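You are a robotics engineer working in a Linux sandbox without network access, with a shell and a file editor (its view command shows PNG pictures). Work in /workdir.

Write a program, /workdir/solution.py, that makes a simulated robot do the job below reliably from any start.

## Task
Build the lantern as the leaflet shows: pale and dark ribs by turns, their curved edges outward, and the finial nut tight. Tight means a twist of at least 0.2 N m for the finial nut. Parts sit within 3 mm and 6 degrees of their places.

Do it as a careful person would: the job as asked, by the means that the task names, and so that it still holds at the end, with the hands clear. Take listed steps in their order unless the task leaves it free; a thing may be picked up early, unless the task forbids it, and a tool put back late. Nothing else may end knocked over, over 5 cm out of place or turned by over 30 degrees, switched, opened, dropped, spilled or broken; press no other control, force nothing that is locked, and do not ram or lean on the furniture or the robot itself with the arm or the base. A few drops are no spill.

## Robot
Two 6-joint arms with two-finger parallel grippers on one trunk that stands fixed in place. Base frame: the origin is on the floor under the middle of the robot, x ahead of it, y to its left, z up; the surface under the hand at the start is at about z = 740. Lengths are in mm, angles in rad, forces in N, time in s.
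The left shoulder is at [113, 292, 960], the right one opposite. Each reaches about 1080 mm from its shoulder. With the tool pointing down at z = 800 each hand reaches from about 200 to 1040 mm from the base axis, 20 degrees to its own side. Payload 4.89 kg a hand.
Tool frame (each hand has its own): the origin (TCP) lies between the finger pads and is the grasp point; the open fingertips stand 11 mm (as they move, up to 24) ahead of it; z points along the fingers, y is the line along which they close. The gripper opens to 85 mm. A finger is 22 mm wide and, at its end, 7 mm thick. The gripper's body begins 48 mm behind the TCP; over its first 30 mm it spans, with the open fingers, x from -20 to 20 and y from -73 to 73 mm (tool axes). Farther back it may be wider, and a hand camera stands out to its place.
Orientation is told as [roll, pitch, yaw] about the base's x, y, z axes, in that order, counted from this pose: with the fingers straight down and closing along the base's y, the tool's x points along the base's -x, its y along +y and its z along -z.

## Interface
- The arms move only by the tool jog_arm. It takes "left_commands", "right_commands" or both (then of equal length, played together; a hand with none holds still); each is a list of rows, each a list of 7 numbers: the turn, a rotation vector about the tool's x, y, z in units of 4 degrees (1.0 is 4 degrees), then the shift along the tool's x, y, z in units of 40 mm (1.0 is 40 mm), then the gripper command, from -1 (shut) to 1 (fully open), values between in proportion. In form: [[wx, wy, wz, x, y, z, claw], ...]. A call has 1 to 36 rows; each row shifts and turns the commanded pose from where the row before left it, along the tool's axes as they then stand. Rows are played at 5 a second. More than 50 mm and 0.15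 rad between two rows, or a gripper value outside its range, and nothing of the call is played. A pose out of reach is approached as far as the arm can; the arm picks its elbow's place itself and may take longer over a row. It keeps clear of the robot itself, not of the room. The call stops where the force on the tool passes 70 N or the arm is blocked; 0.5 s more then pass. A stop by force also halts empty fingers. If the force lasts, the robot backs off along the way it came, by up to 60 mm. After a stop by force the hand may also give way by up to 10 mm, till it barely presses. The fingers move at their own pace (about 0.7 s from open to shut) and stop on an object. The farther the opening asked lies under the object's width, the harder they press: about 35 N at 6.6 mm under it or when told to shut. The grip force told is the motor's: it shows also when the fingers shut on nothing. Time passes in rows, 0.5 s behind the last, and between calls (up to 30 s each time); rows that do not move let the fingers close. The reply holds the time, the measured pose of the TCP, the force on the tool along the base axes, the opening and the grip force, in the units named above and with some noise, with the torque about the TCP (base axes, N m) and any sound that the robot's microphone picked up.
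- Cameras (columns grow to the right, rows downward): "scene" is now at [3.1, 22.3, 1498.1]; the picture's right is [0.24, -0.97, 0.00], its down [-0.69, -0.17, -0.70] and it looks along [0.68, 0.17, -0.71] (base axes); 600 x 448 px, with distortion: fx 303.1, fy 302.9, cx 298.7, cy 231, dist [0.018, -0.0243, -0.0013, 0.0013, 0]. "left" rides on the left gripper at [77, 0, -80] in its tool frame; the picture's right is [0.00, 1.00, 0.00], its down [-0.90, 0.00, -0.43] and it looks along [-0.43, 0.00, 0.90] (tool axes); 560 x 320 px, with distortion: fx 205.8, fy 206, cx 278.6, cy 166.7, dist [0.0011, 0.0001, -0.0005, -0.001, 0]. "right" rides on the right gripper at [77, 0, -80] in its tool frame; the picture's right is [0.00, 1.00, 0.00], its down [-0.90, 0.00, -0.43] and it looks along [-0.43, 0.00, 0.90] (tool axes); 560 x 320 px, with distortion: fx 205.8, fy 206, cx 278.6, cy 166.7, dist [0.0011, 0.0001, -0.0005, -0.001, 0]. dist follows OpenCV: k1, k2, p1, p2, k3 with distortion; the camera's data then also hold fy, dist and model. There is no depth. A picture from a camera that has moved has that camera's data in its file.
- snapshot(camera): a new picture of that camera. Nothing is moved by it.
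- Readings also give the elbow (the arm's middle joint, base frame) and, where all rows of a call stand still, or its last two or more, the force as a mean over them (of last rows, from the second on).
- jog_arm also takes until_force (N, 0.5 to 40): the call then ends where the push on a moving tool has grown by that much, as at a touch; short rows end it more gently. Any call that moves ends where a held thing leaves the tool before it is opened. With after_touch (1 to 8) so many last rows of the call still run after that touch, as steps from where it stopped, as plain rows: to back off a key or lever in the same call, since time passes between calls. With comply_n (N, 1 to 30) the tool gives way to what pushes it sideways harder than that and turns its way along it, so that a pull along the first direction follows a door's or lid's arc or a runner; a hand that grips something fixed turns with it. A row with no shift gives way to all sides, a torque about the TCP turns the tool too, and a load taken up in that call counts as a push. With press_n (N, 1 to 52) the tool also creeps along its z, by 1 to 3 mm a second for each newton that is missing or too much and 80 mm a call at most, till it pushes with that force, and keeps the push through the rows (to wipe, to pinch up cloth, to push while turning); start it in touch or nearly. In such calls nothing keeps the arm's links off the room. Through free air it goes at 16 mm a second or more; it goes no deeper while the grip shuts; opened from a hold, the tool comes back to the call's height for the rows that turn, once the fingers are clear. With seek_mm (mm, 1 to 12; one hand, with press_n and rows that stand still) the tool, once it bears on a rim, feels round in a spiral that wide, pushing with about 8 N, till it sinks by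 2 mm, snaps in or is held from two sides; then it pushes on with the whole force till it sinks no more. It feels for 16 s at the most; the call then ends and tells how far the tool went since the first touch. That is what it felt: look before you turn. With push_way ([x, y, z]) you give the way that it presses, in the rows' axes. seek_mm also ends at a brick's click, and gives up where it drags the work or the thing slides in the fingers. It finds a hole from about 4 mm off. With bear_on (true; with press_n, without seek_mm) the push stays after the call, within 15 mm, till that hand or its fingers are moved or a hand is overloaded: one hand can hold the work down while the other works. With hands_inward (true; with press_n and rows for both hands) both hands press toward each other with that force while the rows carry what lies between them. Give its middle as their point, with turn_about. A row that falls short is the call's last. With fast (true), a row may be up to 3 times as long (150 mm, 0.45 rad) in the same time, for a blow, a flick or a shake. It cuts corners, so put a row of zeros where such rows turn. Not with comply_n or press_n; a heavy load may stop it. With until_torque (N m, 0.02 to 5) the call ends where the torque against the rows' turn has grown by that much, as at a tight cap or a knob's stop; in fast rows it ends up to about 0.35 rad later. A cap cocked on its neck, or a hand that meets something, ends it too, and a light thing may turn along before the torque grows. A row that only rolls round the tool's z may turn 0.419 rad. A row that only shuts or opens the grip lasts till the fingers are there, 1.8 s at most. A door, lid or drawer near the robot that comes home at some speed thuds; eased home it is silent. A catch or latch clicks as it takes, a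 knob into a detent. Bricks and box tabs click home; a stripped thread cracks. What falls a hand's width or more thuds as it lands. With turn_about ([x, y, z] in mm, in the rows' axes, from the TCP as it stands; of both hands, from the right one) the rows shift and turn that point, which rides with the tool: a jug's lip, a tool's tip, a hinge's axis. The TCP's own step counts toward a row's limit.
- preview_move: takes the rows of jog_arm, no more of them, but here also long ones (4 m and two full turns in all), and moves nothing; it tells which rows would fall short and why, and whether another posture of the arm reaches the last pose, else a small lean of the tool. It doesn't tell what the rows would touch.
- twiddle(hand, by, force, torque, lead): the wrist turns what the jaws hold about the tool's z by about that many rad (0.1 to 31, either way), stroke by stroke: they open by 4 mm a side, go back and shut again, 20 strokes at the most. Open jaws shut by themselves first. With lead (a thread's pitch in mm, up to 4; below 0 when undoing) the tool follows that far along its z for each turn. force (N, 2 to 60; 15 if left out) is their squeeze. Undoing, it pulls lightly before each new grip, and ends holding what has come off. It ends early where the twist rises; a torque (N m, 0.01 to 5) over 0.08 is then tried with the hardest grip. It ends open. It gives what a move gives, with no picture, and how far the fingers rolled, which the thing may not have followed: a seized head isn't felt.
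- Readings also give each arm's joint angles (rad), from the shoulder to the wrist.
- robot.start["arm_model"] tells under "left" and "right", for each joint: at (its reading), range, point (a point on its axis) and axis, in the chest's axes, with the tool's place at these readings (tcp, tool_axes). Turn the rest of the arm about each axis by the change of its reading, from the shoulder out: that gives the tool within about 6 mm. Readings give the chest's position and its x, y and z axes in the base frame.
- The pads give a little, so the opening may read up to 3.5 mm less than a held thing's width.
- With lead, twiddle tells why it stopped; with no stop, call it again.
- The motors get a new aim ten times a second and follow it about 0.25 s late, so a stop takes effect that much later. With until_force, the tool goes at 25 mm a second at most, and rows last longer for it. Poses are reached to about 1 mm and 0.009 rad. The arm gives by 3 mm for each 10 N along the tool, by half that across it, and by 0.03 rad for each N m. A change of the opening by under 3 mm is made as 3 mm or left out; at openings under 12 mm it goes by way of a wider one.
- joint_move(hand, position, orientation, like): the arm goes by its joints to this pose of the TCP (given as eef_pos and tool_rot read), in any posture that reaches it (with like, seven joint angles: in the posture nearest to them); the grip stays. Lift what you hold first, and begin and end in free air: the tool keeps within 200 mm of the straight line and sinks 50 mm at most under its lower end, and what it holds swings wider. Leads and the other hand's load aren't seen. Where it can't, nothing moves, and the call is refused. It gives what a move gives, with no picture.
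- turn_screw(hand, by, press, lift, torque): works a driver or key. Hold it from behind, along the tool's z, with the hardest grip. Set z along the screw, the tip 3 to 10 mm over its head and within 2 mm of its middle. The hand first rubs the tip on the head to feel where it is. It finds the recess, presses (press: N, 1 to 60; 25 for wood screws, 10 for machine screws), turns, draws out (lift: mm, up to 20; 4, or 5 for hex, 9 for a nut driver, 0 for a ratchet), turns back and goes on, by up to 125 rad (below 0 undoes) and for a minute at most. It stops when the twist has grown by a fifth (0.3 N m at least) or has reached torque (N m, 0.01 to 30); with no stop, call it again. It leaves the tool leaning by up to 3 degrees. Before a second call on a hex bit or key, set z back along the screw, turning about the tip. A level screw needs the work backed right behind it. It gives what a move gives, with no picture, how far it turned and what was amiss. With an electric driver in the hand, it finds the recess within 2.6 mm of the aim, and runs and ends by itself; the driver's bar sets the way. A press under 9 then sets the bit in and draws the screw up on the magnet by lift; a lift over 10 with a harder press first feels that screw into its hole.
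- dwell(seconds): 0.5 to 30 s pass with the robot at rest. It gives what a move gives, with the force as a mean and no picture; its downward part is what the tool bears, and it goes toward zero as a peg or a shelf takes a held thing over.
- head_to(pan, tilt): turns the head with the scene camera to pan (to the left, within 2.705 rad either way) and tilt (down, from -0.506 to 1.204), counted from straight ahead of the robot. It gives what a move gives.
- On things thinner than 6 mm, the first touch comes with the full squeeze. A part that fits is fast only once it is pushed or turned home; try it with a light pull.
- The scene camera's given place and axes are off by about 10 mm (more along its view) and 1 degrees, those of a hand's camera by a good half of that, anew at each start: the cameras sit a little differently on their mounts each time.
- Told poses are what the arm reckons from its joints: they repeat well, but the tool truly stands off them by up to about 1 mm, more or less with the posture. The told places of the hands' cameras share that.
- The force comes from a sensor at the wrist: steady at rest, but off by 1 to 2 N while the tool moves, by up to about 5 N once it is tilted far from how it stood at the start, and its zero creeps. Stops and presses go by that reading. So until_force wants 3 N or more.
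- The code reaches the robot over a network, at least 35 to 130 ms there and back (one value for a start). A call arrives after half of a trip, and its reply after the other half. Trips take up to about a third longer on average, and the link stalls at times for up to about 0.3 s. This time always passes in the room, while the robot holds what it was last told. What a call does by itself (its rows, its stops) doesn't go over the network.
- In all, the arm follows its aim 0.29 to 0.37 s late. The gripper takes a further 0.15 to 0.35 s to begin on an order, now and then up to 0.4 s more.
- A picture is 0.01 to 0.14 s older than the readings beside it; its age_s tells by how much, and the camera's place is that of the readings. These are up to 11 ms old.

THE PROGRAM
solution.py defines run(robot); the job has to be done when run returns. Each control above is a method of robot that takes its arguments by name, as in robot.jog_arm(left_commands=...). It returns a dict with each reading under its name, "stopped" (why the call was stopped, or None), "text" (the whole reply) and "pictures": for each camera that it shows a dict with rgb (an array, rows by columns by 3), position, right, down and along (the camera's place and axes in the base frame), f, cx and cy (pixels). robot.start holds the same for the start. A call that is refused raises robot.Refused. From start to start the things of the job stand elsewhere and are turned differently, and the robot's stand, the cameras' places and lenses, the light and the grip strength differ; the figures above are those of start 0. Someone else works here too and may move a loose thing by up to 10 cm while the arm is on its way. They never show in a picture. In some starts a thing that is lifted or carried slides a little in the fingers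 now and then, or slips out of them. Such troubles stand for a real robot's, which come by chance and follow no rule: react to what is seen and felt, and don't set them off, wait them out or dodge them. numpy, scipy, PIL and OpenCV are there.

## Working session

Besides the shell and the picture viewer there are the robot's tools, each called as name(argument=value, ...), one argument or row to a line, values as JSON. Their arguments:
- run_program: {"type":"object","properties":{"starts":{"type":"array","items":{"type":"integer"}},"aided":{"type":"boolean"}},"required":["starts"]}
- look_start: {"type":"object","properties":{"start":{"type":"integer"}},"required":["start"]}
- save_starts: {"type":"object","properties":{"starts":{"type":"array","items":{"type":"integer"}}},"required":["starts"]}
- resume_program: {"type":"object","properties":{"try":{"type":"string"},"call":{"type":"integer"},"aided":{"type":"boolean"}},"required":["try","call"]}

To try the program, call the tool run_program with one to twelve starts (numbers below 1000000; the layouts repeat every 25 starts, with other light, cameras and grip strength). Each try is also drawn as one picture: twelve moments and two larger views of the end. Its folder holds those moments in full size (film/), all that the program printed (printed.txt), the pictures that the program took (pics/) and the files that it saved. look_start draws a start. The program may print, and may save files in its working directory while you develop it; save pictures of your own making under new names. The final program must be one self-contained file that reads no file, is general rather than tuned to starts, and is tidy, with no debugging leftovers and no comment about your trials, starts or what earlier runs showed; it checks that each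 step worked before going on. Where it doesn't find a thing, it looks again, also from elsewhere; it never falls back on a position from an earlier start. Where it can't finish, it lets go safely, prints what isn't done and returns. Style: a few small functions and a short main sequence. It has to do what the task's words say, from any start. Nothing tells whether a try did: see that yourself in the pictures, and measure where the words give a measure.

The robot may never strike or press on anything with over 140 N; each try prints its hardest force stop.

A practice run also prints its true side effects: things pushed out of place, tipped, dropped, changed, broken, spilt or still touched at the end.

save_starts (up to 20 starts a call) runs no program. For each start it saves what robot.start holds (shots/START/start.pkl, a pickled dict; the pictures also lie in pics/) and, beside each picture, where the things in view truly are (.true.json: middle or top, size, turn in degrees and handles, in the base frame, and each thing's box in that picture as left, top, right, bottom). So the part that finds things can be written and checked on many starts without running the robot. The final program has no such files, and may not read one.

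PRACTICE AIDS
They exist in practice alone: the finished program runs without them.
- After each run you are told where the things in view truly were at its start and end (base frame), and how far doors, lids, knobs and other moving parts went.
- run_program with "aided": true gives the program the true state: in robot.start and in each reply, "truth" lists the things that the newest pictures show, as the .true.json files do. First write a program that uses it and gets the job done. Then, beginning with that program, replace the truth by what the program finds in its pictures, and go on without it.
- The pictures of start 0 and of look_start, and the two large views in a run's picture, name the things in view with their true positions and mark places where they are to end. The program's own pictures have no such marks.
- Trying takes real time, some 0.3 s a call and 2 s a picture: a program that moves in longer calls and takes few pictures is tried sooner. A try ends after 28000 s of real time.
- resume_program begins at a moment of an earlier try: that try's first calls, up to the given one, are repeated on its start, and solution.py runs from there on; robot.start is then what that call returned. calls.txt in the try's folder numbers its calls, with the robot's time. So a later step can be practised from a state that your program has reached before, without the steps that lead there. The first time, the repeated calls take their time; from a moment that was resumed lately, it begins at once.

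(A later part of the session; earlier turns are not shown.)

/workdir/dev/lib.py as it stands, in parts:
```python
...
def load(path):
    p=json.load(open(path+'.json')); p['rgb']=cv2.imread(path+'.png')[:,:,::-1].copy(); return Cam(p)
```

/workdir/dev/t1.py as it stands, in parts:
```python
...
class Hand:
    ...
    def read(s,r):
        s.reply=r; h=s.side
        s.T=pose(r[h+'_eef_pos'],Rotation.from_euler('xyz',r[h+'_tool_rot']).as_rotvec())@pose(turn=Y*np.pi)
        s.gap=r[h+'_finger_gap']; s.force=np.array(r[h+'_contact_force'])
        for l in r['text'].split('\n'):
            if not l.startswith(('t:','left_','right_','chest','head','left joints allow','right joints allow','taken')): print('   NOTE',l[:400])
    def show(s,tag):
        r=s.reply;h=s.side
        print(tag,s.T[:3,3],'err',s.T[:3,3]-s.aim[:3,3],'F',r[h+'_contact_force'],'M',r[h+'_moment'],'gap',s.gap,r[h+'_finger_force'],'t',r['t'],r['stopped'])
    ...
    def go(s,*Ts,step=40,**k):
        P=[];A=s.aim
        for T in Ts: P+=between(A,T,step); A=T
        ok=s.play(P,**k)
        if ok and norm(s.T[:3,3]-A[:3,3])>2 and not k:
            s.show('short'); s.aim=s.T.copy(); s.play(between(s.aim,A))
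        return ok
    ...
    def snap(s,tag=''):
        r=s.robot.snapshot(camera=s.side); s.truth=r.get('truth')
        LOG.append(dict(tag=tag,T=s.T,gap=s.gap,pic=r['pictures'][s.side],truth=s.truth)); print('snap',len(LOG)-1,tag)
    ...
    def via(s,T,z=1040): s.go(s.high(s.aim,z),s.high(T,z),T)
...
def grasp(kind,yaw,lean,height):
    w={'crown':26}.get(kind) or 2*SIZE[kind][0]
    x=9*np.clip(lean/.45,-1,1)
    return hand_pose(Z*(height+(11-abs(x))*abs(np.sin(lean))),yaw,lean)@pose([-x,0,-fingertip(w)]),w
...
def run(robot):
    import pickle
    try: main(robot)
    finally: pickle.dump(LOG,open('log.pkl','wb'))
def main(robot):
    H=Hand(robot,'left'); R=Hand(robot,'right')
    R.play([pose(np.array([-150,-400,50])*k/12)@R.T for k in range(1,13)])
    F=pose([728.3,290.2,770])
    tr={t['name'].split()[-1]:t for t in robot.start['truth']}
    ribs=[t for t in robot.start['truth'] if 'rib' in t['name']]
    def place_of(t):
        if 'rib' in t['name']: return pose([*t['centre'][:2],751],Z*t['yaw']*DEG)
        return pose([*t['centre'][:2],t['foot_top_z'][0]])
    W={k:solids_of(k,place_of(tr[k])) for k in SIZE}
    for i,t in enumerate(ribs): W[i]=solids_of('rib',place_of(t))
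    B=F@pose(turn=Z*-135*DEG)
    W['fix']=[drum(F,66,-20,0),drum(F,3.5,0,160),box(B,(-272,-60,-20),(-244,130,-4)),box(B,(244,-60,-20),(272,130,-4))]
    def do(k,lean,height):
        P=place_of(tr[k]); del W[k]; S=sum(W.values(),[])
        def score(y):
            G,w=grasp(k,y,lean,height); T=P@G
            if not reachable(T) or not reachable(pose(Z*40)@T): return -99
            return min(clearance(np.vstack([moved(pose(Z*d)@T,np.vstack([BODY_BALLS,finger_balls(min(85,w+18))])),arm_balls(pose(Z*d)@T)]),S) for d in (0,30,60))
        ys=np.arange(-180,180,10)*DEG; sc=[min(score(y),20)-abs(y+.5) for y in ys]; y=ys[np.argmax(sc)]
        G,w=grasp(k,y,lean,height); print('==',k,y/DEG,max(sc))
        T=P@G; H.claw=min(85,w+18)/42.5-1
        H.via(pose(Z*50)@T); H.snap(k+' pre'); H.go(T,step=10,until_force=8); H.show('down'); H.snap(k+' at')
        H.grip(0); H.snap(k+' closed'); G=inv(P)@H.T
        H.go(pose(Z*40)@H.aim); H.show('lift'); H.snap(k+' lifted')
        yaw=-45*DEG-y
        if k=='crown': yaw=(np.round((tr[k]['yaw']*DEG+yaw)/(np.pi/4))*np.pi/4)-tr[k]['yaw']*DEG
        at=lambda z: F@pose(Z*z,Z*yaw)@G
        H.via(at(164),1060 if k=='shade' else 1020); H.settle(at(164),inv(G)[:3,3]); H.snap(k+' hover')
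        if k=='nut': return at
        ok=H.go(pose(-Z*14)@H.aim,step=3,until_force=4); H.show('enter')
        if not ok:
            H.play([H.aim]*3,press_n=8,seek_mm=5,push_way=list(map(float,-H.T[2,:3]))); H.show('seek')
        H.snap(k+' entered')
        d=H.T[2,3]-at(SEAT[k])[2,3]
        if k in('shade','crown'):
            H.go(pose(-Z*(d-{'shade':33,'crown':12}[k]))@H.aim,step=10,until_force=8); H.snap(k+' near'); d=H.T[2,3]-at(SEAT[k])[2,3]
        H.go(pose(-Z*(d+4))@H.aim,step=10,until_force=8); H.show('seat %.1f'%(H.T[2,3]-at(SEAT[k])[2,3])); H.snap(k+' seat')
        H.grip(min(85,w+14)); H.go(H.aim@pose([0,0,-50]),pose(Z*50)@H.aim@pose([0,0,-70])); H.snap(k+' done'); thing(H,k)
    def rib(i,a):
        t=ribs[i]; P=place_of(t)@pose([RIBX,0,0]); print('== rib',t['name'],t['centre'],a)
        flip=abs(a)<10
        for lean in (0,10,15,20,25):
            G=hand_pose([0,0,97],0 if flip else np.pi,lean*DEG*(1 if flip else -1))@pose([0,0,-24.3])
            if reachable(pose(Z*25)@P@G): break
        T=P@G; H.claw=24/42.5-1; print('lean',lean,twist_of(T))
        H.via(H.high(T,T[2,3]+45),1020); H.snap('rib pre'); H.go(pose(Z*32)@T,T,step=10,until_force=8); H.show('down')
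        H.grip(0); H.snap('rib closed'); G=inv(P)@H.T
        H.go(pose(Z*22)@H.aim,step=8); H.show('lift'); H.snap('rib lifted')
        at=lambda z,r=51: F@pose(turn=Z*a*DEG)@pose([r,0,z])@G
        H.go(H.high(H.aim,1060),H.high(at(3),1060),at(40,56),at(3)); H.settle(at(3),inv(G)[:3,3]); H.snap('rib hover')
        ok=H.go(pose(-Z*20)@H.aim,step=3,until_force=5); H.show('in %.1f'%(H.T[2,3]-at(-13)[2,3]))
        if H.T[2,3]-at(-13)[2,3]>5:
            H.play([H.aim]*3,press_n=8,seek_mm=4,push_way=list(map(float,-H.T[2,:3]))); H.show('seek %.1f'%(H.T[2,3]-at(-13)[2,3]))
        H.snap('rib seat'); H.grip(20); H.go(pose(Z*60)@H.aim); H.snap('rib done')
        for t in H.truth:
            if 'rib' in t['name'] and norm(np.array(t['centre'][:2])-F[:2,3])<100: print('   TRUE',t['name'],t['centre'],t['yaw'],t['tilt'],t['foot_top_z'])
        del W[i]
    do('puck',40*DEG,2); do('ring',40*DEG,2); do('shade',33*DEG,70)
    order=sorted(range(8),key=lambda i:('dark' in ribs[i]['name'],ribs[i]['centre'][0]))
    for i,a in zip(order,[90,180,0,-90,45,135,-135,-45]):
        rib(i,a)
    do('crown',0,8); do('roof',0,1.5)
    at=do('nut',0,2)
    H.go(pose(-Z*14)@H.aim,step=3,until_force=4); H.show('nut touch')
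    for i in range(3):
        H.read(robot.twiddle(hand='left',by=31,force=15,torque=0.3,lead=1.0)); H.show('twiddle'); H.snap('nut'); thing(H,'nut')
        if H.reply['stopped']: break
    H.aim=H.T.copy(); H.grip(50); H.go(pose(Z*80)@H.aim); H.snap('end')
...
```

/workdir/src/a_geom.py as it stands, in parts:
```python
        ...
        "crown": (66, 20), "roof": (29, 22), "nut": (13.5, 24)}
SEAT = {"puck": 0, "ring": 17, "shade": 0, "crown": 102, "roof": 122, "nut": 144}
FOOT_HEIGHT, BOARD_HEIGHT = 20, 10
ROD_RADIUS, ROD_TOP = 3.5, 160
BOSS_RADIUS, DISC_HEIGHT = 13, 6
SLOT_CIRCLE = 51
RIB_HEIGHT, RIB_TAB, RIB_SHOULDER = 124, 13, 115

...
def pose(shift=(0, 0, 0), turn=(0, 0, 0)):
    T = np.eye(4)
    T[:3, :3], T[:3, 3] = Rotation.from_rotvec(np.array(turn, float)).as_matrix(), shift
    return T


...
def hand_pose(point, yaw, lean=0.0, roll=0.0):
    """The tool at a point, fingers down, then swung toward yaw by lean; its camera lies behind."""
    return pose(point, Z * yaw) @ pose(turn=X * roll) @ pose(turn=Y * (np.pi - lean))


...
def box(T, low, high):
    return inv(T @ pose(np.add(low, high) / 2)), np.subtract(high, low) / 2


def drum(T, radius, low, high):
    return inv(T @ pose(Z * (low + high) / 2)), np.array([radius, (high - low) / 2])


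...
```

```bash
cd /workdir; grep -v "^snap\|^   TRUE.*rib\|^grip" runs/009_start15/printed.txt | sed 's/stopped in row.*asked.*/STOP/; s/ M \[[^]]*\]//' | cut -c1-190 | head -130
```

```text
== puck 0.0 19.5
down [818.  456.8 774.6] err [-0.5 -0.2 -0.4] F [0.6, -0.6, 1.7] gap 69.2 0.1 t 9.7 None
lift [818.1 457.1 814.7] err [-0.4  0.1 -0.3] F [0.8, -0.8, 0.2] gap 50.0 22.7 t 13.0 None
settle 0 [ 0.3  0.1 -0.2]
enter [722.8 294.9 944.9] err [-0.5 -0.3  0.2] F [1.2, -0.3, -0.7] gap 50.0 22.5 t 18.8 None
   NOTE STOP
seat 5.5 [722.9 295.2 800.2] err [0. 0. 0.] F [1.4, -0.6, 0.7] gap 50.0 22.6 t 25.8 STOP
   TRUE battery puck [728.0, 290.0, 784.0] -125.0 0 [776.0, 793.0]
== ring -59.99999999999999 19.452802448803403
down [633.6 164.1 776.5] err [-0.7  0.7  0.4] F [0.8, 0.4, 0.5] gap 60.4 0.0 t 35.6 None
lift [633.1 163.9 816. ] err [-1.2  0.5 -0.1] F [0.9, -0.1, -0.8] gap 42.0 22.8 t 39.0 None
settle 0 [0.2 0.1 0.4]
enter [721.6 296.  945.6] err [ 0.1  0.3 -0.7] F [3.0, 0.4, 0.4] gap 42.0 23.4 t 43.9 None
   NOTE STOP
seat 6.1 [722.  296.3 819.4] err [0. 0. 0.] F [2.0, -0.4, 2.4] gap 42.0 22.6 t 50.0 STOP
   TRUE lamp ring [728.0, 290.0, 799.0] -42.0 0 [793.0, 805.0]
== shade -40.0 19.80186829920227
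down [988.7 228.6 831.5] err [-1.1 -0.2 -0.5] F [0.9, 0.8, 0.6] gap 77.6 0.1 t 59.4 None
lift [989.  228.8 872.2] err [-0.8 -0.   0.2] F [0.6, -1.1, -1.5] gap 58.8 22.5 t 62.6 None
settle 2 [ 0.1 -0.2  0.3]
enter [ 725.1  292.6 1011.9] err [-0.5 -0.8  0.2] F [1.0, 0.1, -0.1] gap 58.8 22.6 t 69.5 None
   NOTE STOP
seat 6.1 [725.  291.7 867.8] err [0. 0. 0.] F [1.5, 0.2, 0.7] gap 58.8 23.2 t 77.2 STOP
   TRUE tube shade [727.0, 289.0, 825.0] 67.0 0 [776.0, 874.0]
== rib pale rib [584.0, 68.0, 813.0] 90
lean 0 1.157812134523183
down [585.1  70.8 872.7] err [-1.4  0.3  0.4] F [0.4, 0.2, 0.8] gap 23.6 0.1 t 88.2 None
lift [585.1  70.7 894.7] err [-1.4  0.2  0.4] F [0.4, 1.3, -0.2] gap 6.0 22.0 t 91.1 None
settle 2 [ 0.3 -0.1 -0. ]
   NOTE STOP
in 4.2 [729.6 342.4 883.1] err [0. 0. 0.] F [-0.6, 0.7, 1.0] gap 6.0 22.2 t 102.4 STOP
== rib pale rib [620.0, 33.0, 813.0] 180
lean 0 1.1870945441879326
down [622.9  35.  871.6] err [ 0.4 -0.5 -0.7] F [0.1, 0.8, 0.4] gap 24.0 0.1 t 114.2 None
lift [622.9  35.  893.9] err [ 0.4 -0.5 -0.4] F [0.5, 0.9, 0.1] gap 6.0 22.0 t 116.8 None
settle 0 [-0.2 -0.1  0.5]
   NOTE STOP
in 4.0 [677.9 289.6 881.5] err [0. 0. 0.] F [0.3, 0.1, 2.8] gap 6.0 21.6 t 123.6 STOP
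== rib pale rib [879.0, 505.0, 813.0] 0
lean 0 0.5206589140254739
down [876.8 501.8 872.2] err [ 0.3 -0.7 -0.1] F [-0.3, -0.6, 1.5] gap 24.0 0.2 t 132.0 None
lift [876.9 502.  894. ] err [ 0.4 -0.5 -0.3] F [-0.2, 0.8, -0.6] gap 6.0 22.2 t 134.8 None
settle 4 [0.7 0.3 0.1]
   NOTE STOP
in 4.3 [779.4 289.3 882.5] err [0. 0. 0.] F [-0.7, 2.2, 1.6] gap 6.0 21.7 t 145.5 STOP
== rib pale rib [985.0, 398.0, 813.0] -90
lean 10 -2.450412709225258
down [979.8 392.2 871.5] err [ 0.3 -0.3 -0.4] F [0.2, 0.2, 0.6] gap 24.0 0.0 t 156.7 None
lift [979.8 392.5 892.9] err [ 0.3 -0.  -1. ] F [0.6, 0.4, -0.1] gap 6.0 21.5 t 159.4 None
settle 3 [-0.1 -0.1 -0.3]
   NOTE STOP
in 3.9 [727.7 243.5 881.4] err [0. 0. 0.] F [1.4, 0.5, 1.2] gap 6.0 21.7 t 174.2 STOP
== rib dark rib [514.0, 139.0, 813.0] 45
lean 0 1.079969350591449
down [516.2 140.6 873.9] err [-0.3 -0.9  1.6] F [-0.1, 0.1, 1.4] gap 24.0 0.0 t 182.8 None
lift [515.7 140.5 895.6] err [-0.8 -1.   1.3] F [0.1, 1.1, -0.1] gap 6.0 21.7 t 185.7 None
settle 4 [-0.4 -0.2 -0.1]
   NOTE STOP
in 6.1 [766.5 328.7 886. ] err [0. 0. 0.] F [0.4, -0.1, 0.3] gap 6.0 21.9 t 200.7 STOP
   NOTE the left tool went since the first touch: [0.1, 1.5, -3.9]
seek 1.9 [766.8 330.2 881.8] err [0. 0. 0.] F [-3.2, -3.8, 8.1] gap 6.0 21.5 t 218.0 None
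short [767.4 331.  937. ] err [ 0.6  0.8 -4.8] F [0.6, 0.0, -0.2] gap 20.0 0.0 t 220.9 None
== rib dark rib [549.0, 104.0, 813.0] 135
lean 0 1.1213052360948457
short [551.9 106.5 919.5] err [0.4 0.  2.2] F [0.1, 0.6, -0.2] gap 24.0 0.0 t 229.6 None
down [551.2 106.4 872.3] err [-0.3 -0.1  0. ] F [0.4, 0.2, 1.4] gap 24.0 0.1 t 233.1 None
lift [551.5 106.7 894.7] err [0.  0.2 0.4] F [0.3, 0.2, -0.2] gap 6.0 22.7 t 235.9 None
short [692.3 327.3 896.9] err [0.1 0.8 2.6] F [-0.4, 1.7, 7.9] gap 6.0 21.9 t 242.2 None
settle 3 [-0.3  0.2 -0.1]
in -3.9 [691.3 327.3 874.4] err [ 2.  -0.3  5. ] F [2.1, -0.4, 18.4] gap 6.0 21.3 t 248.0 None
short [688.6 327.8 925.8] err [-0.7  0.2 -3.6] F [0.1, 0.8, -0.4] gap 20.0 0.1 t 250.8 None
== rib dark rib [915.0, 469.0, 813.0] -135
lean 0 -2.568311880366807
down [912.9 465.8 871.8] err [ 0.4 -0.7 -0.5] F [0.7, 0.5, 1.2] gap 24.0 0.0 t 259.3 None
lift [912.8 466.1 893.9] err [ 0.3 -0.4 -0.4] F [1.7, 1.0, -0.2] gap 6.0 21.5 t 262.1 None
short [692.2 254.6 896.4] err [ 0.1 -0.2  2.5] F [-1.6, 0.4, 7.4] gap 6.0 21.1 t 271.4 None
settle 4 [-0.3 -0.3  0.2]
in -4.2 [691.7 254.2 873.7] err [1.8 0.4 5. ] F [-0.7, 2.0, 19.4] gap 6.0 21.8 t 278.9 None
short [689.7 253.9 925.4] err [-0.2  0.1 -3.3] F [0.7, 0.7, 0.0] gap 20.0 0.0 t 281.8 None
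== rib dark rib [950.0, 434.0, 813.0] -45
lean 0 -2.520727796739786
down [948.6 430.7 871.8] err [ 1.1 -0.8 -0.5] F [1.3, 0.2, 0.4] gap 24.0 0.0 t 293.0 None
lift [948.6 430.8 893.2] err [ 1.1 -0.7 -1.1] F [1.0, 0.3, 0.5] gap 6.0 21.7 t 295.7 None
settle 4 [-0.2 -0.3 -0.3]
   NOTE STOP
in 16.4 [762.4 252.5 894. ] err [0. 0. 0.] F [2.8, 2.6, 1.4] gap 6.0 21.8 t 312.3 STOP
   NOTE the left tool went since the first touch: [2.4, 1.8, -12.9]
   NOTE stopped in row 3 (left hand): it sank and bears again, or is held from two sides; the commanded pose is now the measured one
seek 3.6 [764.9 254.1 881.2] err [0. 0. 0.] F [1.5, 0.5, 0.4] gap 6.0 21.6 t 316.7 stopped in row 3 (left hand): it sank and bears again, or is held from two sides; the commanded pose is now
== crown -29.999999999999996 19.9764012244017
down [746.7  70.6 782. ] err [-0.3 -0.4  0.1] F [0.8, 1.0, 0.7] gap 44.0 0.1 t 329.5 None
lift [746.2  70.7 822.7] err [-0.8 -0.3  0.8] F [0.9, 0.2, -1.2] gap 28.0 23.1 t 332.7 None
settle 0 [ 0.3 -0.3  0. ]
   NOTE STOP
enter [728.2 290.3 960.5] err [0. 0. 0.] F [0.6, 0.3, -0.2] gap 28.0 22.2 t 337.6 STOP
   NOTE the left tool went since the first touch: [-2.6, 2.0, -1.0]
seek [726.1 291.9 927.5] err [0. 0. 0.] F [4.6, -4.3, 7.7] gap 28.0 23.2 t 356.9 None
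   NOTE STOP
   NOTE STOP
seat 22.8 [725.7 291.3 927. ] err [0. 0. 0.] F [3.8, -2.3, 1.9] gap 28.0 22.8 t 359.2 STOP
short [ 724.6  293.3 1047.1] err [-0.8  2.   0.1] F [0.4, 0.4, 0.1] gap 39.6 0.1 t 362.1 None
   TRUE slotted crown [729.0, 290.0, 906.0] 132.0 4 [892.0, 920.0]
== roof -29.999999999999996 19.9764012244017
   NOTE STOP
down [860.8 237.8 813.7] err [0. 0. 0.] F [1.8, 0.4, 2.3] gap 76.8 0.2 t 368.1 STOP
lift [860.5 239.  852.9] err [-0.3  1.2 -0.8] F [1.3, 0.0, -0.2] gap 0.0 17.0 t 371.2 None
short [726.6 292.6 996.8] err [-1.7  1.8 -1.5] F [1.5, 0.5, 0.1] gap 0.0 15.9 t 374.0 None
settle 0 [0.  0.4 0.5]
enter [728.5 291.  983.8] err [ 0.2  0.2 -0.5] F [1.0, 0.9, 1.0] gap 0.0 16.8 t 376.7 None
seat -2.0 [728.3 290.9 954.3] err [0.  0.1 1.5] F [-0.2, 0.5, 5.0] gap 0.0 14.0 t 378.7 None
   TRUE lantern roof [861.0, 238.0, 761.0] 101.0 0 [750.0, 772.0]
== nut -29.999999999999996 19.9764012244017
down [550.4 220.6 776.3] err [ 0.4 -0.4  0.4] F [0.3, 0.0, 0.7] gap 45.2 0.1 t 389.0 None
lift [550.2 220.5 815.5] err [ 0.2 -0.5 -0.4] F [0.8, 0.9, -1.4] gap 26.8 23.0 t 391.7 None
settle 4 [-0.1  0.7  0.3]
   NOTE STOP
nut touch [729.  289.6 951.4] err [0. 0. 0.] F [0.6, 1.0, 2.0] gap 26.8 23.1 t 401.2 STOP
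   NOTE fingers rolled: 17.628
   NOTE strokes: 7
twiddle [728.8 289.8 947.1] err [-0.2  0.2 -4.3] F [0.8, 0.1, 0.9] gap 41.2 0.1 t 465.2 None
   TRUE finial nut [729.0, 290.0, 934.0] -88.0 0 [922.0, 946.0]
   NOTE fingers rolled: 15.708
   NOTE strokes: 6
twiddle [728.6 289.7 944.2] err [-0.4  0.1 -7.2] F [0.2, 1.2, 0.5] gap 41.2 0.1 t 528.7 None
   TRUE finial nut [729.0, 290.0, 931.0] 91.0 0 [919.0, 943.0]
   NOTE fingers rolled: 4.677
   NOTE strokes: 4
   NOTE stopped: the twist at the wrist rose to the torque asked for
twiddle [729.  289.8 942.9] err [ 0.   0.2 -8.5] F [-0.3, -0.3, -0.2] gap 40.8 0.0 t 566.9 the twist at the wrist rose to the torque asked for
   TRUE finial nut [729.0, 290.0, 930.0] -158.0 0 [918.0, 942.0]
```

View /workdir/runs/009_start15/film.png

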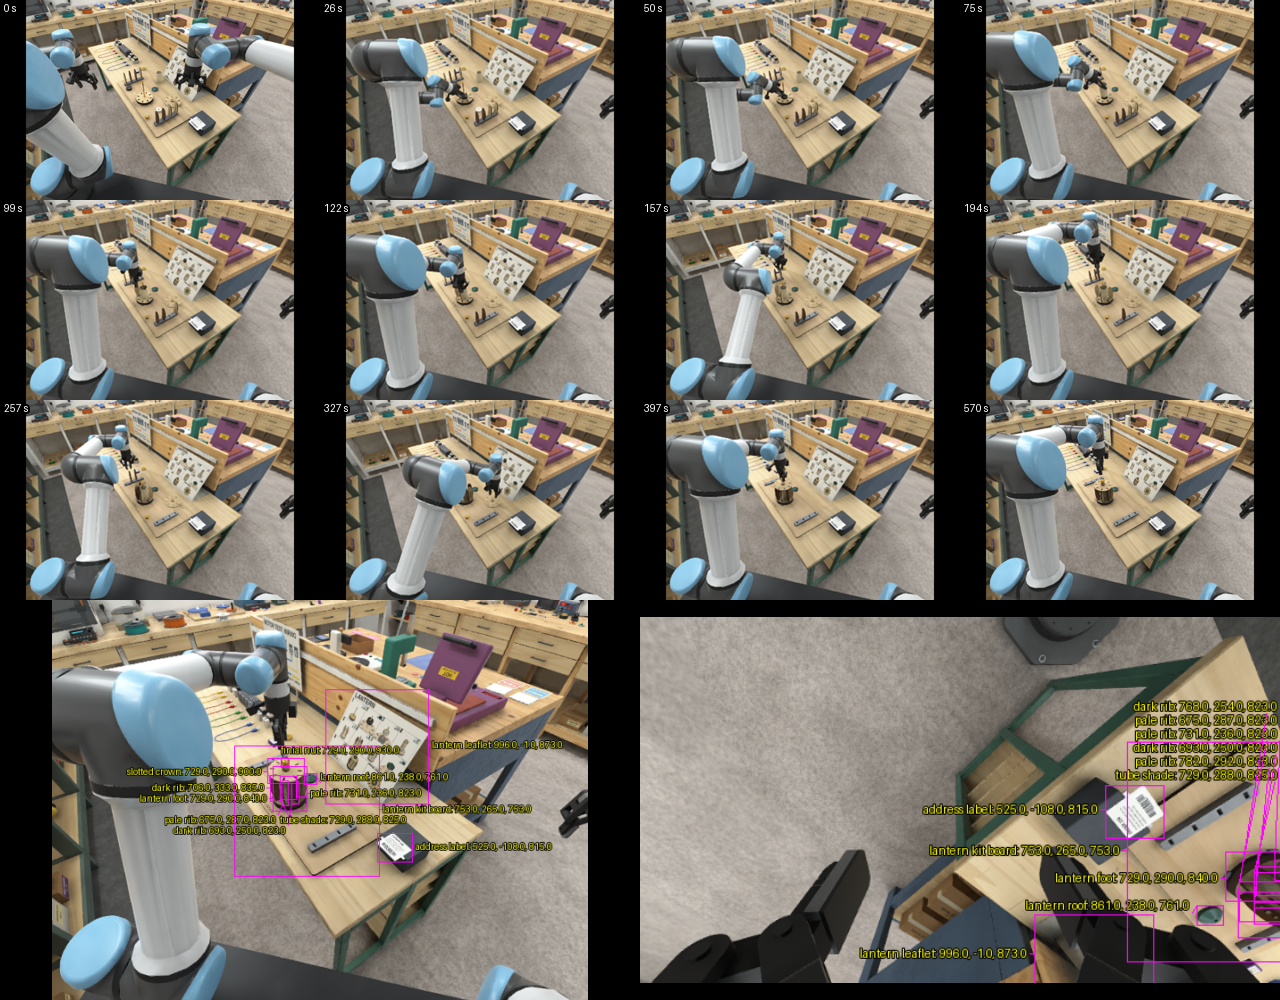

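```bash
cd /workdir; grep "TRUE.*rib" runs/009_start15/printed.txt | tail -8; python3 - <<'E'
import re
s=open('/workdir/src/a_geom.py').read()
s=s.replace('"crown": 102, "roof": 122, "nut": 144','"crown": 100, "roof": 120, "nut": 142').replace('FOOT_HEIGHT, BOARD_HEIGHT = 20, 10','FOOT_HEIGHT, BOARD_HEIGHT = 26, 10').replace('3.5, 160','3.5, 154').replace('= 13, 6\nSLOT_CIRCLE = 51','= 14, 6\nSLOT_CIRCLE = 50').replace('124, 13, 115','124, 15, 115')
open('/workdir/src/a_geom.py','w').write(s)
s=open('/workdir/dev/t1.py').read()
s=s.replace('290.2,770','290.2,776').replace('at(164)','at(158)').replace("{'crown':26}","{'crown':28}").replace('r=51','r=50').replace('at(-13)','at(-15)').replace('pose(-Z*20)','pose(-Z*22)')
s=s.replace("drum(F,66,-20,0),drum(F,3.5,0,160),box(B,(-272,-60,-20),(-244,130,-4)),box(B,(244,-60,-20),(272,130,-4))","drum(F,66,-26,0),drum(F,3.5,0,154),box(B,(-272,-60,-26),(-244,130,-10)),box(B,(244,-60,-26),(272,130,-10))")
s=s.replace("    do('crown',0,8)","    W['fix'].append(drum(F,72,0,120)); H.via(hand_pose([728,290,1000],-.8)); H.snap('ribs'); H.via(hand_pose([728,290,1000],.8)); H.snap('ribs')\n    do('crown',0,8)")
s=s.replace("lead=1.0","lead=1.25").replace("for i in range(3):\n        H.read","for i in range(4):\n        H.read")
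s=s.replace("if k=='crown': yaw=","if k=='crown': print('crown yaw',tr[k]['yaw']); yaw=")
s=s.replace("'enter')\n        if not ok:","'enter')\n        if not ok: ok=H.go(pose(-Z*8)@H.aim,step=3,until_force=5); H.show('enter2')\n        if not ok:")
open('/workdir/dev/t1.py','w').write(s)
E
cat src/a_geom.py dev/t1.py > solution.py
```

```text
   TRUE pale rib [783.0, 291.0, 823.0] 1.0 0 [761.0, 885.0]
   TRUE dark rib [693.0, 326.0, 837.0] 135.0 6 [774.0, 901.0]
   TRUE pale rib [728.0, 343.0, 823.0] 91.0 0 [761.0, 885.0]
   TRUE dark rib [692.0, 251.0, 823.0] -134.0 0 [761.0, 885.0]
   TRUE pale rib [730.0, 236.0, 823.0] -89.0 0 [761.0, 885.0]
   TRUE dark rib [766.0, 328.0, 823.0] 46.0 0 [761.0, 885.0]
   TRUE pale rib [675.0, 289.0, 823.0] -179.0 0 [761.0, 885.0]
   TRUE dark rib [767.0, 252.0, 823.0] -44.0 0 [761.0, 885.0]
```

run_program(
  starts=[15],
  aided=true,
)

```text
start 15: the program ran to its end; ended at 549 s after 254 calls; force stops 0; side effects: none; picture: runs/010_start15/film.png
truly, at the start (base frame, mm): battery puck middle [825.0, 457.0, 758.0], turned -80.0 degrees; lamp ring middle [638.0, 157.0, 756.0], turned -57.0 degrees; tube shade middle [992.0, 227.0, 789.0], turned 72.0 degrees; pale rib middle [879.0, 505.0, 813.0], turned 45.0 degrees; dark rib middle [549.0, 104.0, 813.0], turned -135.0 degrees; pale rib middle [584.0, 68.0, 813.0], turned -135.0 degrees; dark rib middle [915.0, 469.0, 813.0], turned 45.0 degrees; pale rib middle [985.0, 398.0, 813.0], turned 45.0 degrees; dark rib middle [514.0, 139.0, 813.0], turned -135.0 degrees; pale rib middle [620.0, 33.0, 813.0], turned -135.0 degrees; dark rib middle [950.0, 434.0, 813.0], turned 45.0 degrees; slotted crown middle [747.0, 71.0, 760.0], turned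 148.0 degrees; lantern roof middle [861.0, 238.0, 761.0], turned 101.0 degrees; finial nut middle [550.0, 221.0, 762.0], turned -144.0 degrees; address label middle [525.0, -108.0, 815.0], turned -135.0 degrees; label feeder middle [559.0, -142.0, 777.0], turned -135.0 degrees
truly, at the end (base frame, mm): tube shade middle [730.0, 290.0, 825.0], turned 64.0 degrees; pale rib middle [783.0, 288.0, 823.0], turned -2.0 degrees; dark rib middle [693.0, 330.0, 823.0], turned 133.0 degrees; pale rib middle [731.0, 344.0, 823.0], turned 88.0 degrees; dark rib middle [690.0, 254.0, 823.0], turned -138.0 degrees; pale rib middle [727.0, 237.0, 823.0], turned -92.0 degrees; dark rib middle [769.0, 327.0, 823.0], turned 43.0 degrees; pale rib middle [676.0, 292.0, 823.0], turned 178.0 degrees; dark rib middle [766.0, 251.0, 823.0], turned -47.0 degrees; slotted crown middle [729.0, 291.0, 886.0], turned 133.0 degrees; lantern roof middle [729.0, 290.0, 907.0], turned -147.0 degrees; finial nut middle [729.0, 290.0, 930.0], turned 178.0 degrees; lantern foot middle [729.0, 290.0, 840.0], turned -137.0 degrees; lantern kit board middle [753.0, 265.0, 753.0], turned -135.0 degrees; lantern leaflet middle [996.0, -1.0, 873.0], turned -138.0 degrees; address label middle [525.0, -108.0, 815.0], turned -135.0 degrees
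6] err [0.4 0.9 0.8] F [0.7, 0.3, -0.6] M [-0.03, 0.13, 0.0] gap 57.2 22.6 t 332.4 None
snap 87 roof lifted
settle 4 [ 0.1  0.8 -0.1]
snap 88 roof hover
enter [727.6 289.9 940.9] err [ 0.8  0.5 -0.4] F [0.0, -0.2, 0.9] M [0.07, 0.0, 0.02] gap 57.2 22.0 t 344.4 None
snap 89 roof entered
seat 0.0 [727.9 289.9 916.8] err [1.1 0.5 3.6] F [0.3, 0.4, 8.5] M [-0.04, 0.3, 0.01] gap 57.2 23.1 t 346.3 None
snap 90 roof seat
grip [727.9 289.9 916.8] err [1.1 0.5 3.6] F [1.3, 0.1, 1.3] M [-0.01, 0.22, 0.02] gap 72.0 0.1 t 348.1 None
snap 91 roof done
   TRUE lantern roof [728.0, 290.0, 907.0] -145.0 0 [896.0, 918.0]
== nut -29.999999999999996 19.9764012244017
snap 92 nut pre
down [551.2 220.9 776.1] err [ 1.2 -0.1  0.2] F [1.6, 0.6, 1.0] M [-0.08, 0.26, 0.02] gap 45.2 0.0 t 355.6 None
snap 93 nut at
grip [551.2 220.9 776.1] err [ 1.2 -0.1  0.2] F [1.2, 0.8, 0.9] M [-0.1, 0.22, 0.02] gap 26.8 23.2 t 357.6 None
snap 94 nut closed
lift [550.9 220.9 815.9] err [ 0.9 -0.1  0. ] F [0.7, 0.5, -0.7] M [-0.06, 0.13, 0.0] gap 26.8 23.0 t 358.7 None
snap 95 nut lifted
settle 1 [ 0.2  0.2 -0.2]
snap 96 nut hover
   NOTE stopped in row 5 (left hand): the force on the tool changed by as much as was asked; the commanded pose now lies on the row's line, as far along as the tool got
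nut touch [728.9 289.5 951.1] err [0. 0. 0.] F [0.8, -0.1, 0.7] M [0.01, 0.16, 0.03] gap 26.8 22.6 t 364.6 stopped in row 5 (left hand): the force on the tool changed by as much as was asked; the commanded pose now lies on the row's line, as far along as the tool got
   NOTE fingers rolled: 17.628
   NOTE strokes: 7
twiddle [728.9 290.4 947.6] err [ 0.   0.9 -3.5] F [0.8, 0.2, 0.5] M [-0.01, 0.12, 0.01] gap 41.2 0.0 t 430.6 None
snap 97 nut
   TRUE finial nut [728.0, 290.0, 934.0] -89.0 0 [922.0, 946.0]
   NOTE fingers rolled: 15.708
   NOTE strokes: 6
twiddle [728.5 290.3 945.1] err [-0.4  0.8 -6. ] F [0.0, 0.6, 0.4] M [-0.07, 0.02, 0.03] gap 41.2 0.1 t 495.1 None
snap 98 nut
   TRUE finial nut [728.0, 290.0, 931.0] 91.0 0 [919.0, 943.0]
   NOTE fingers rolled: 7.662
   NOTE strokes: 5
   NOTE stopped: the twist at the wrist rose to the torque asked for
twiddle [728.6 290.5 943. ] err [-0.3  1.  -8.1] F [0.4, 0.0, -0.5] M [0.01, 0.09, 0.03] gap 40.8 0.1 t 545.8 the twist at the wrist rose to the torque asked for
snap 99 nut
   TRUE finial nut [729.0, 290.0, 930.0] 178.0 0 [918.0, 942.0]
grip [728.6 290.5 943. ] err [0. 0. 0.] F [0.1, -0.3, -0.4] M [0.05, 0.04, 0.02] gap 49.6 0.0 t 547.1 None
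snap 100 end
```

```bash
cd /workdir; grep -v "^snap\|^   TRUE.*rib\|^grip\|^lean\|^lift\|^down" runs/010_start15/printed.txt | sed 's/stopped in row.*asked.*/STOP/; s/ M \[[^]]*\]//' | grep -v "NOTE STOP" | cut -c1-150 | head -70;  grep "TRUE.*rib" runs/010_start15/printed.txt | tail -8
```

```text
== puck 0.0 19.5
settle 0 [-0.2  0.1  0.1]
enter [722.7 295.4 944.8] err [-0.4 -0.2 -0.2] F [1.3, -0.5, -0.5] gap 50.0 22.6 t 18.6 None
seat -0.4 [723.4 295.5 800.6] err [0. 0. 0.] F [0.5, -0.4, 1.0] gap 50.0 22.6 t 25.3 STOP
   TRUE battery puck [729.0, 290.0, 784.0] -125.0 0 [776.0, 793.0]
== ring -59.99999999999999 19.452802448803403
settle 2 [ 0.3 -0.3 -0. ]
enter [722.1 295.7 953.8] err [0. 0. 0.] F [2.0, -0.1, 1.1] gap 42.0 21.9 t 44.6 STOP
enter2 [722.1 295.8 946.2] err [0.  0.1 0.4] F [1.8, 0.4, 0.6] gap 42.0 22.9 t 45.9 None
seat 0.0 [721.9 296.  818.5] err [0. 0. 0.] F [1.4, 0.3, 1.6] gap 42.0 22.9 t 52.2 STOP
   TRUE lamp ring [728.0, 290.0, 799.0] -42.0 0 [793.0, 805.0]
== shade -40.0 19.80186829920227
short [990.  229.2 879.3] err [ 0.2  0.4 -2.7] F [0.1, 0.1, 1.0] gap 77.6 0.0 t 58.9 None
settle 1 [-0.  -0.2  0. ]
enter [ 726.4  291.6 1012.1] err [ 0.2 -0.1  0.1] F [1.5, 0.4, 0.4] gap 58.8 22.7 t 71.9 None
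seat 0.1 [727.5 291.8 868.3] err [0. 0. 0.] F [0.8, 0.1, 1.4] gap 58.8 23.0 t 79.6 STOP
   TRUE tube shade [729.0, 290.0, 825.0] 67.0 0 [776.0, 874.0]
== rib pale rib [584.0, 68.0, 813.0] 90
settle 0 [0.  0.1 0.4]
in -0.1 [728.9 340.2 882.5] err [0. 0. 0.] F [0.0, 1.2, 0.6] gap 6.0 21.9 t 103.5 STOP
== rib pale rib [620.0, 33.0, 813.0] 180
short [620.3  35.5 916.6] err [-2.2  0.  -0.7] F [0.1, 0.9, 1.3] gap 24.0 0.1 t 112.6 None
settle 0 [ 0.2 -0.2  1.1]
in -0.2 [679.3 290.5 882.8] err [0. 0. 0.] F [0.3, 0.5, 1.6] gap 6.0 21.9 t 125.9 STOP
== rib pale rib [879.0, 505.0, 813.0] 0
settle 4 [ 0.4 -0.1 -0.3]
in 0.0 [777.7 291.4 881.6] err [0. 0. 0.] F [0.6, 0.2, 1.0] gap 6.0 22.4 t 148.5 STOP
== rib pale rib [985.0, 398.0, 813.0] -90
settle 1 [-0.2 -0.4 -0.4]
in 0.0 [728.6 244.9 881.6] err [0. 0. 0.] F [0.4, 0.2, 0.9] gap 6.0 21.3 t 175.7 STOP
== rib dark rib [514.0, 139.0, 813.0] 45
settle 2 [-0.2 -0.1  0.1]
in 0.0 [765.  326.1 882.5] err [0. 0. 0.] F [-0.1, 0.7, 1.1] gap 6.0 21.4 t 200.7 STOP
== rib dark rib [549.0, 104.0, 813.0] 135
settle 0 [-0.1 -0.2 -0. ]
in -0.1 [693.6 325.8 882.1] err [0. 0. 0.] F [-0.4, 1.0, 1.5] gap 6.0 21.6 t 225.1 STOP
== rib dark rib [915.0, 469.0, 813.0] -135
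settle 3 [0.1 0.4 0. ]
in -0.1 [692.6 255.1 883.2] err [0. 0. 0.] F [1.4, 0.6, 0.8] gap 6.0 21.8 t 252.2 STOP
== rib dark rib [950.0, 434.0, 813.0] -45
settle 0 [-0.3  0.3 -0.2]
in 12.7 [764.5 255.4 894.1] err [0. 0. 0.] F [1.1, 0.6, 0.6] gap 6.0 21.8 t 280.7 STOP
   NOTE the left tool went since the first touch: [0.5, -0.1, -12.6]
   NOTE stopped in row 3 (left hand): it sank and bears again, or is held from two sides; the commanded pose is now the measured one
seek 0.0 [764.9 255.2 881.4] err [0. 0. 0.] F [0.4, 0.1, 2.1] gap 6.0 21.8 t 284.2 stopped in row 3 (left hand): it sank and bears again, or is held f
== crown -29.999999999999996 19.9764012244017
crown yaw 148.0
settle 0 [-0.2  0.1 -0.4]
enter [729.  290.7 952.6] err [0.1 0.2 0.3] F [0.8, -0.2, -0.1] gap 28.0 22.5 t 314.0 None
seat -0.2 [729.  290.  908.1] err [0. 0. 0.] F [0.3, -0.1, 0.8] gap 28.0 22.7 t 317.6 STOP
   TRUE slotted crown [729.0, 290.0, 886.0] 135.0 0 [876.0, 896.0]
== roof -160.0 17.707473196809072
settle 4 [ 0.1  0.8 -0.1]
enter [727.6 289.9 940.9] err [ 0.8  0.5 -0.4] F [0.0, -0.2, 0.9] gap 57.2 22.0 t 344.4 None
seat 0.0 [727.9 289.9 916.8] err [1.1 0.5 3.6] F [0.3, 0.4, 8.5] gap 57.2 23.1 t 346.3 None
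   TRUE lantern roof [728.0, 290.0, 907.0] -145.0 0 [896.0, 918.0]
== nut -29.999999999999996 19.9764012244017
settle 1 [ 0.2  0.2 -0.2]
nut touch [728.9 289.5 951.1] err [0. 0. 0.] F [0.8, -0.1, 0.7] gap 26.8 22.6 t 364.6 STOP
   NOTE fingers rolled: 17.628
   NOTE strokes: 7
twiddle [728.9 290.4 947.6] err [ 0.   0.9 -3.5] F [0.8, 0.2, 0.5] gap 41.2 0.0 t 430.6 None
   TRUE finial nut [728.0, 290.0, 934.0] -89.0 0 [922.0, 946.0]
   NOTE fingers rolled: 15.708
   NOTE strokes: 6
twiddle [728.5 290.3 945.1] err [-0.4  0.8 -6. ] F [0.0, 0.6, 0.4] gap 41.2 0.1 t 495.1 None
   TRUE finial nut [728.0, 290.0, 931.0] 91.0 0 [919.0, 943.0]
   NOTE fingers rolled: 7.662
   NOTE strokes: 5
   NOTE stopped: the twist at the wrist rose to the torque asked for
   TRUE pale rib [782.0, 290.0, 823.0] 0.0 0 [761.0, 885.0]
   TRUE dark rib [690.0, 328.0, 823.0] 135.0 0 [761.0, 885.0]
   TRUE pale rib [728.0, 343.0, 823.0] 90.0 0 [761.0, 885.0]
   TRUE dark rib [690.0, 252.0, 823.0] -136.0 0 [761.0, 885.0]
   TRUE pale rib [728.0, 236.0, 823.0] -90.0 0 [761.0, 885.0]
   TRUE dark rib [766.0, 328.0, 823.0] 45.0 0 [761.0, 885.0]
   TRUE pale rib [675.0, 290.0, 823.0] -180.0 0 [761.0, 885.0]
   TRUE dark rib [766.0, 252.0, 823.0] -45.0 0 [761.0, 885.0]
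```

```bash
cd /workdir
cat > dev/logv.py <<'E'
import sys,pickle,cv2,numpy as np
def mont(ims,tags,cols,s=1,out='/workdir/v/a.png',rot=True):
    o=[]
    for im,t in zip(ims,tags):
        im=im[::-1,::-1,::-1].copy() if rot else im[:,:,::-1].copy()
        im=cv2.resize(im,None,fx=s,fy=s,interpolation=cv2.INTER_CUBIC if s>1 else cv2.INTER_AREA) if s!=1 else im
        cv2.putText(im,str(t),(4,14),0,0.5,(0,255,255),1); o.append(im)
    h=max(i.shape[0] for i in o); w=max(i.shape[1] for i in o)
    M=np.zeros((-(-len(o)//cols)*h,cols*w,3),np.uint8)
    for k,i in enumerate(o): M[k//cols*h:k//cols*h+i.shape[0],k%cols*w:k%cols*w+i.shape[1]]=i
    cv2.imwrite(out,M)
if __name__=='__main__':
    L=pickle.load(open(sys.argv[1],'rb')); idx=list(map(int,sys.argv[4:]))
    mont([L[i]['pic']['rgb'][:,130:430] for i in idx],[f"{i} {L[i]['tag']}" for i in idx],int(sys.argv[2]),float(sys.argv[3]))
E
python3 -c "
import pickle
L=pickle.load(open('runs/010_start15/log.pkl','rb'))
print([(i,l['tag']) for i,l in enumerate(L) if i<38 or i>72])"
python3 dev/logv.py runs/010_start15/log.pkl 6 1 0 1 3 4 6 7  11 12 16 19 20 22  25 27 28 29 70 74 75 79 80 82 88 96
```

```text
[(0, 'puck pre'), (1, 'puck at'), (2, 'puck closed'), (3, 'puck lifted'), (4, 'puck hover'), (5, 'puck entered'), (6, 'puck seat'), (7, 'puck done'), (8, 'ring pre'), (9, 'ring at'), (10, 'ring closed'), (11, 'ring lifted'), (12, 'ring hover'), (13, 'ring entered'), (14, 'ring seat'), (15, 'ring done'), (16, 'shade pre'), (17, 'shade at'), (18, 'shade closed'), (19, 'shade lifted'), (20, 'shade hover'), (21, 'shade entered'), (22, 'shade near'), (23, 'shade seat'), (24, 'shade done'), (25, 'rib pre'), (26, 'rib closed'), (27, 'rib lifted'), (28, 'rib hover'), (29, 'rib seat'), (30, 'rib done'), (31, 'rib pre'), (32, 'rib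 closed'), (33, 'rib lifted'), (34, 'rib hover'), (35, 'rib seat'), (36, 'rib done'), (37, 'rib pre'), (73, 'ribs'), (74, 'ribs'), (75, 'crown pre'), (76, 'crown at'), (77, 'crown closed'), (78, 'crown lifted'), (79, 'crown hover'), (80, 'crown entered'), (81, 'crown near'), (82, 'crown seat'), (83, 'crown done'), (84, 'roof pre'), (85, 'roof at'), (86, 'roof closed'), (87, 'roof lifted'), (88, 'roof hover'), (89, 'roof entered'), (90, 'roof seat'), (91, 'roof done'), (92, 'nut pre'), (93, 'nut at'), (94, 'nut closed'), (95, 'nut lifted'), (96, 'nut hover'), (97, 'nut'), (98, 'nut'), (99, 'nut'), (100, 'end')]
```

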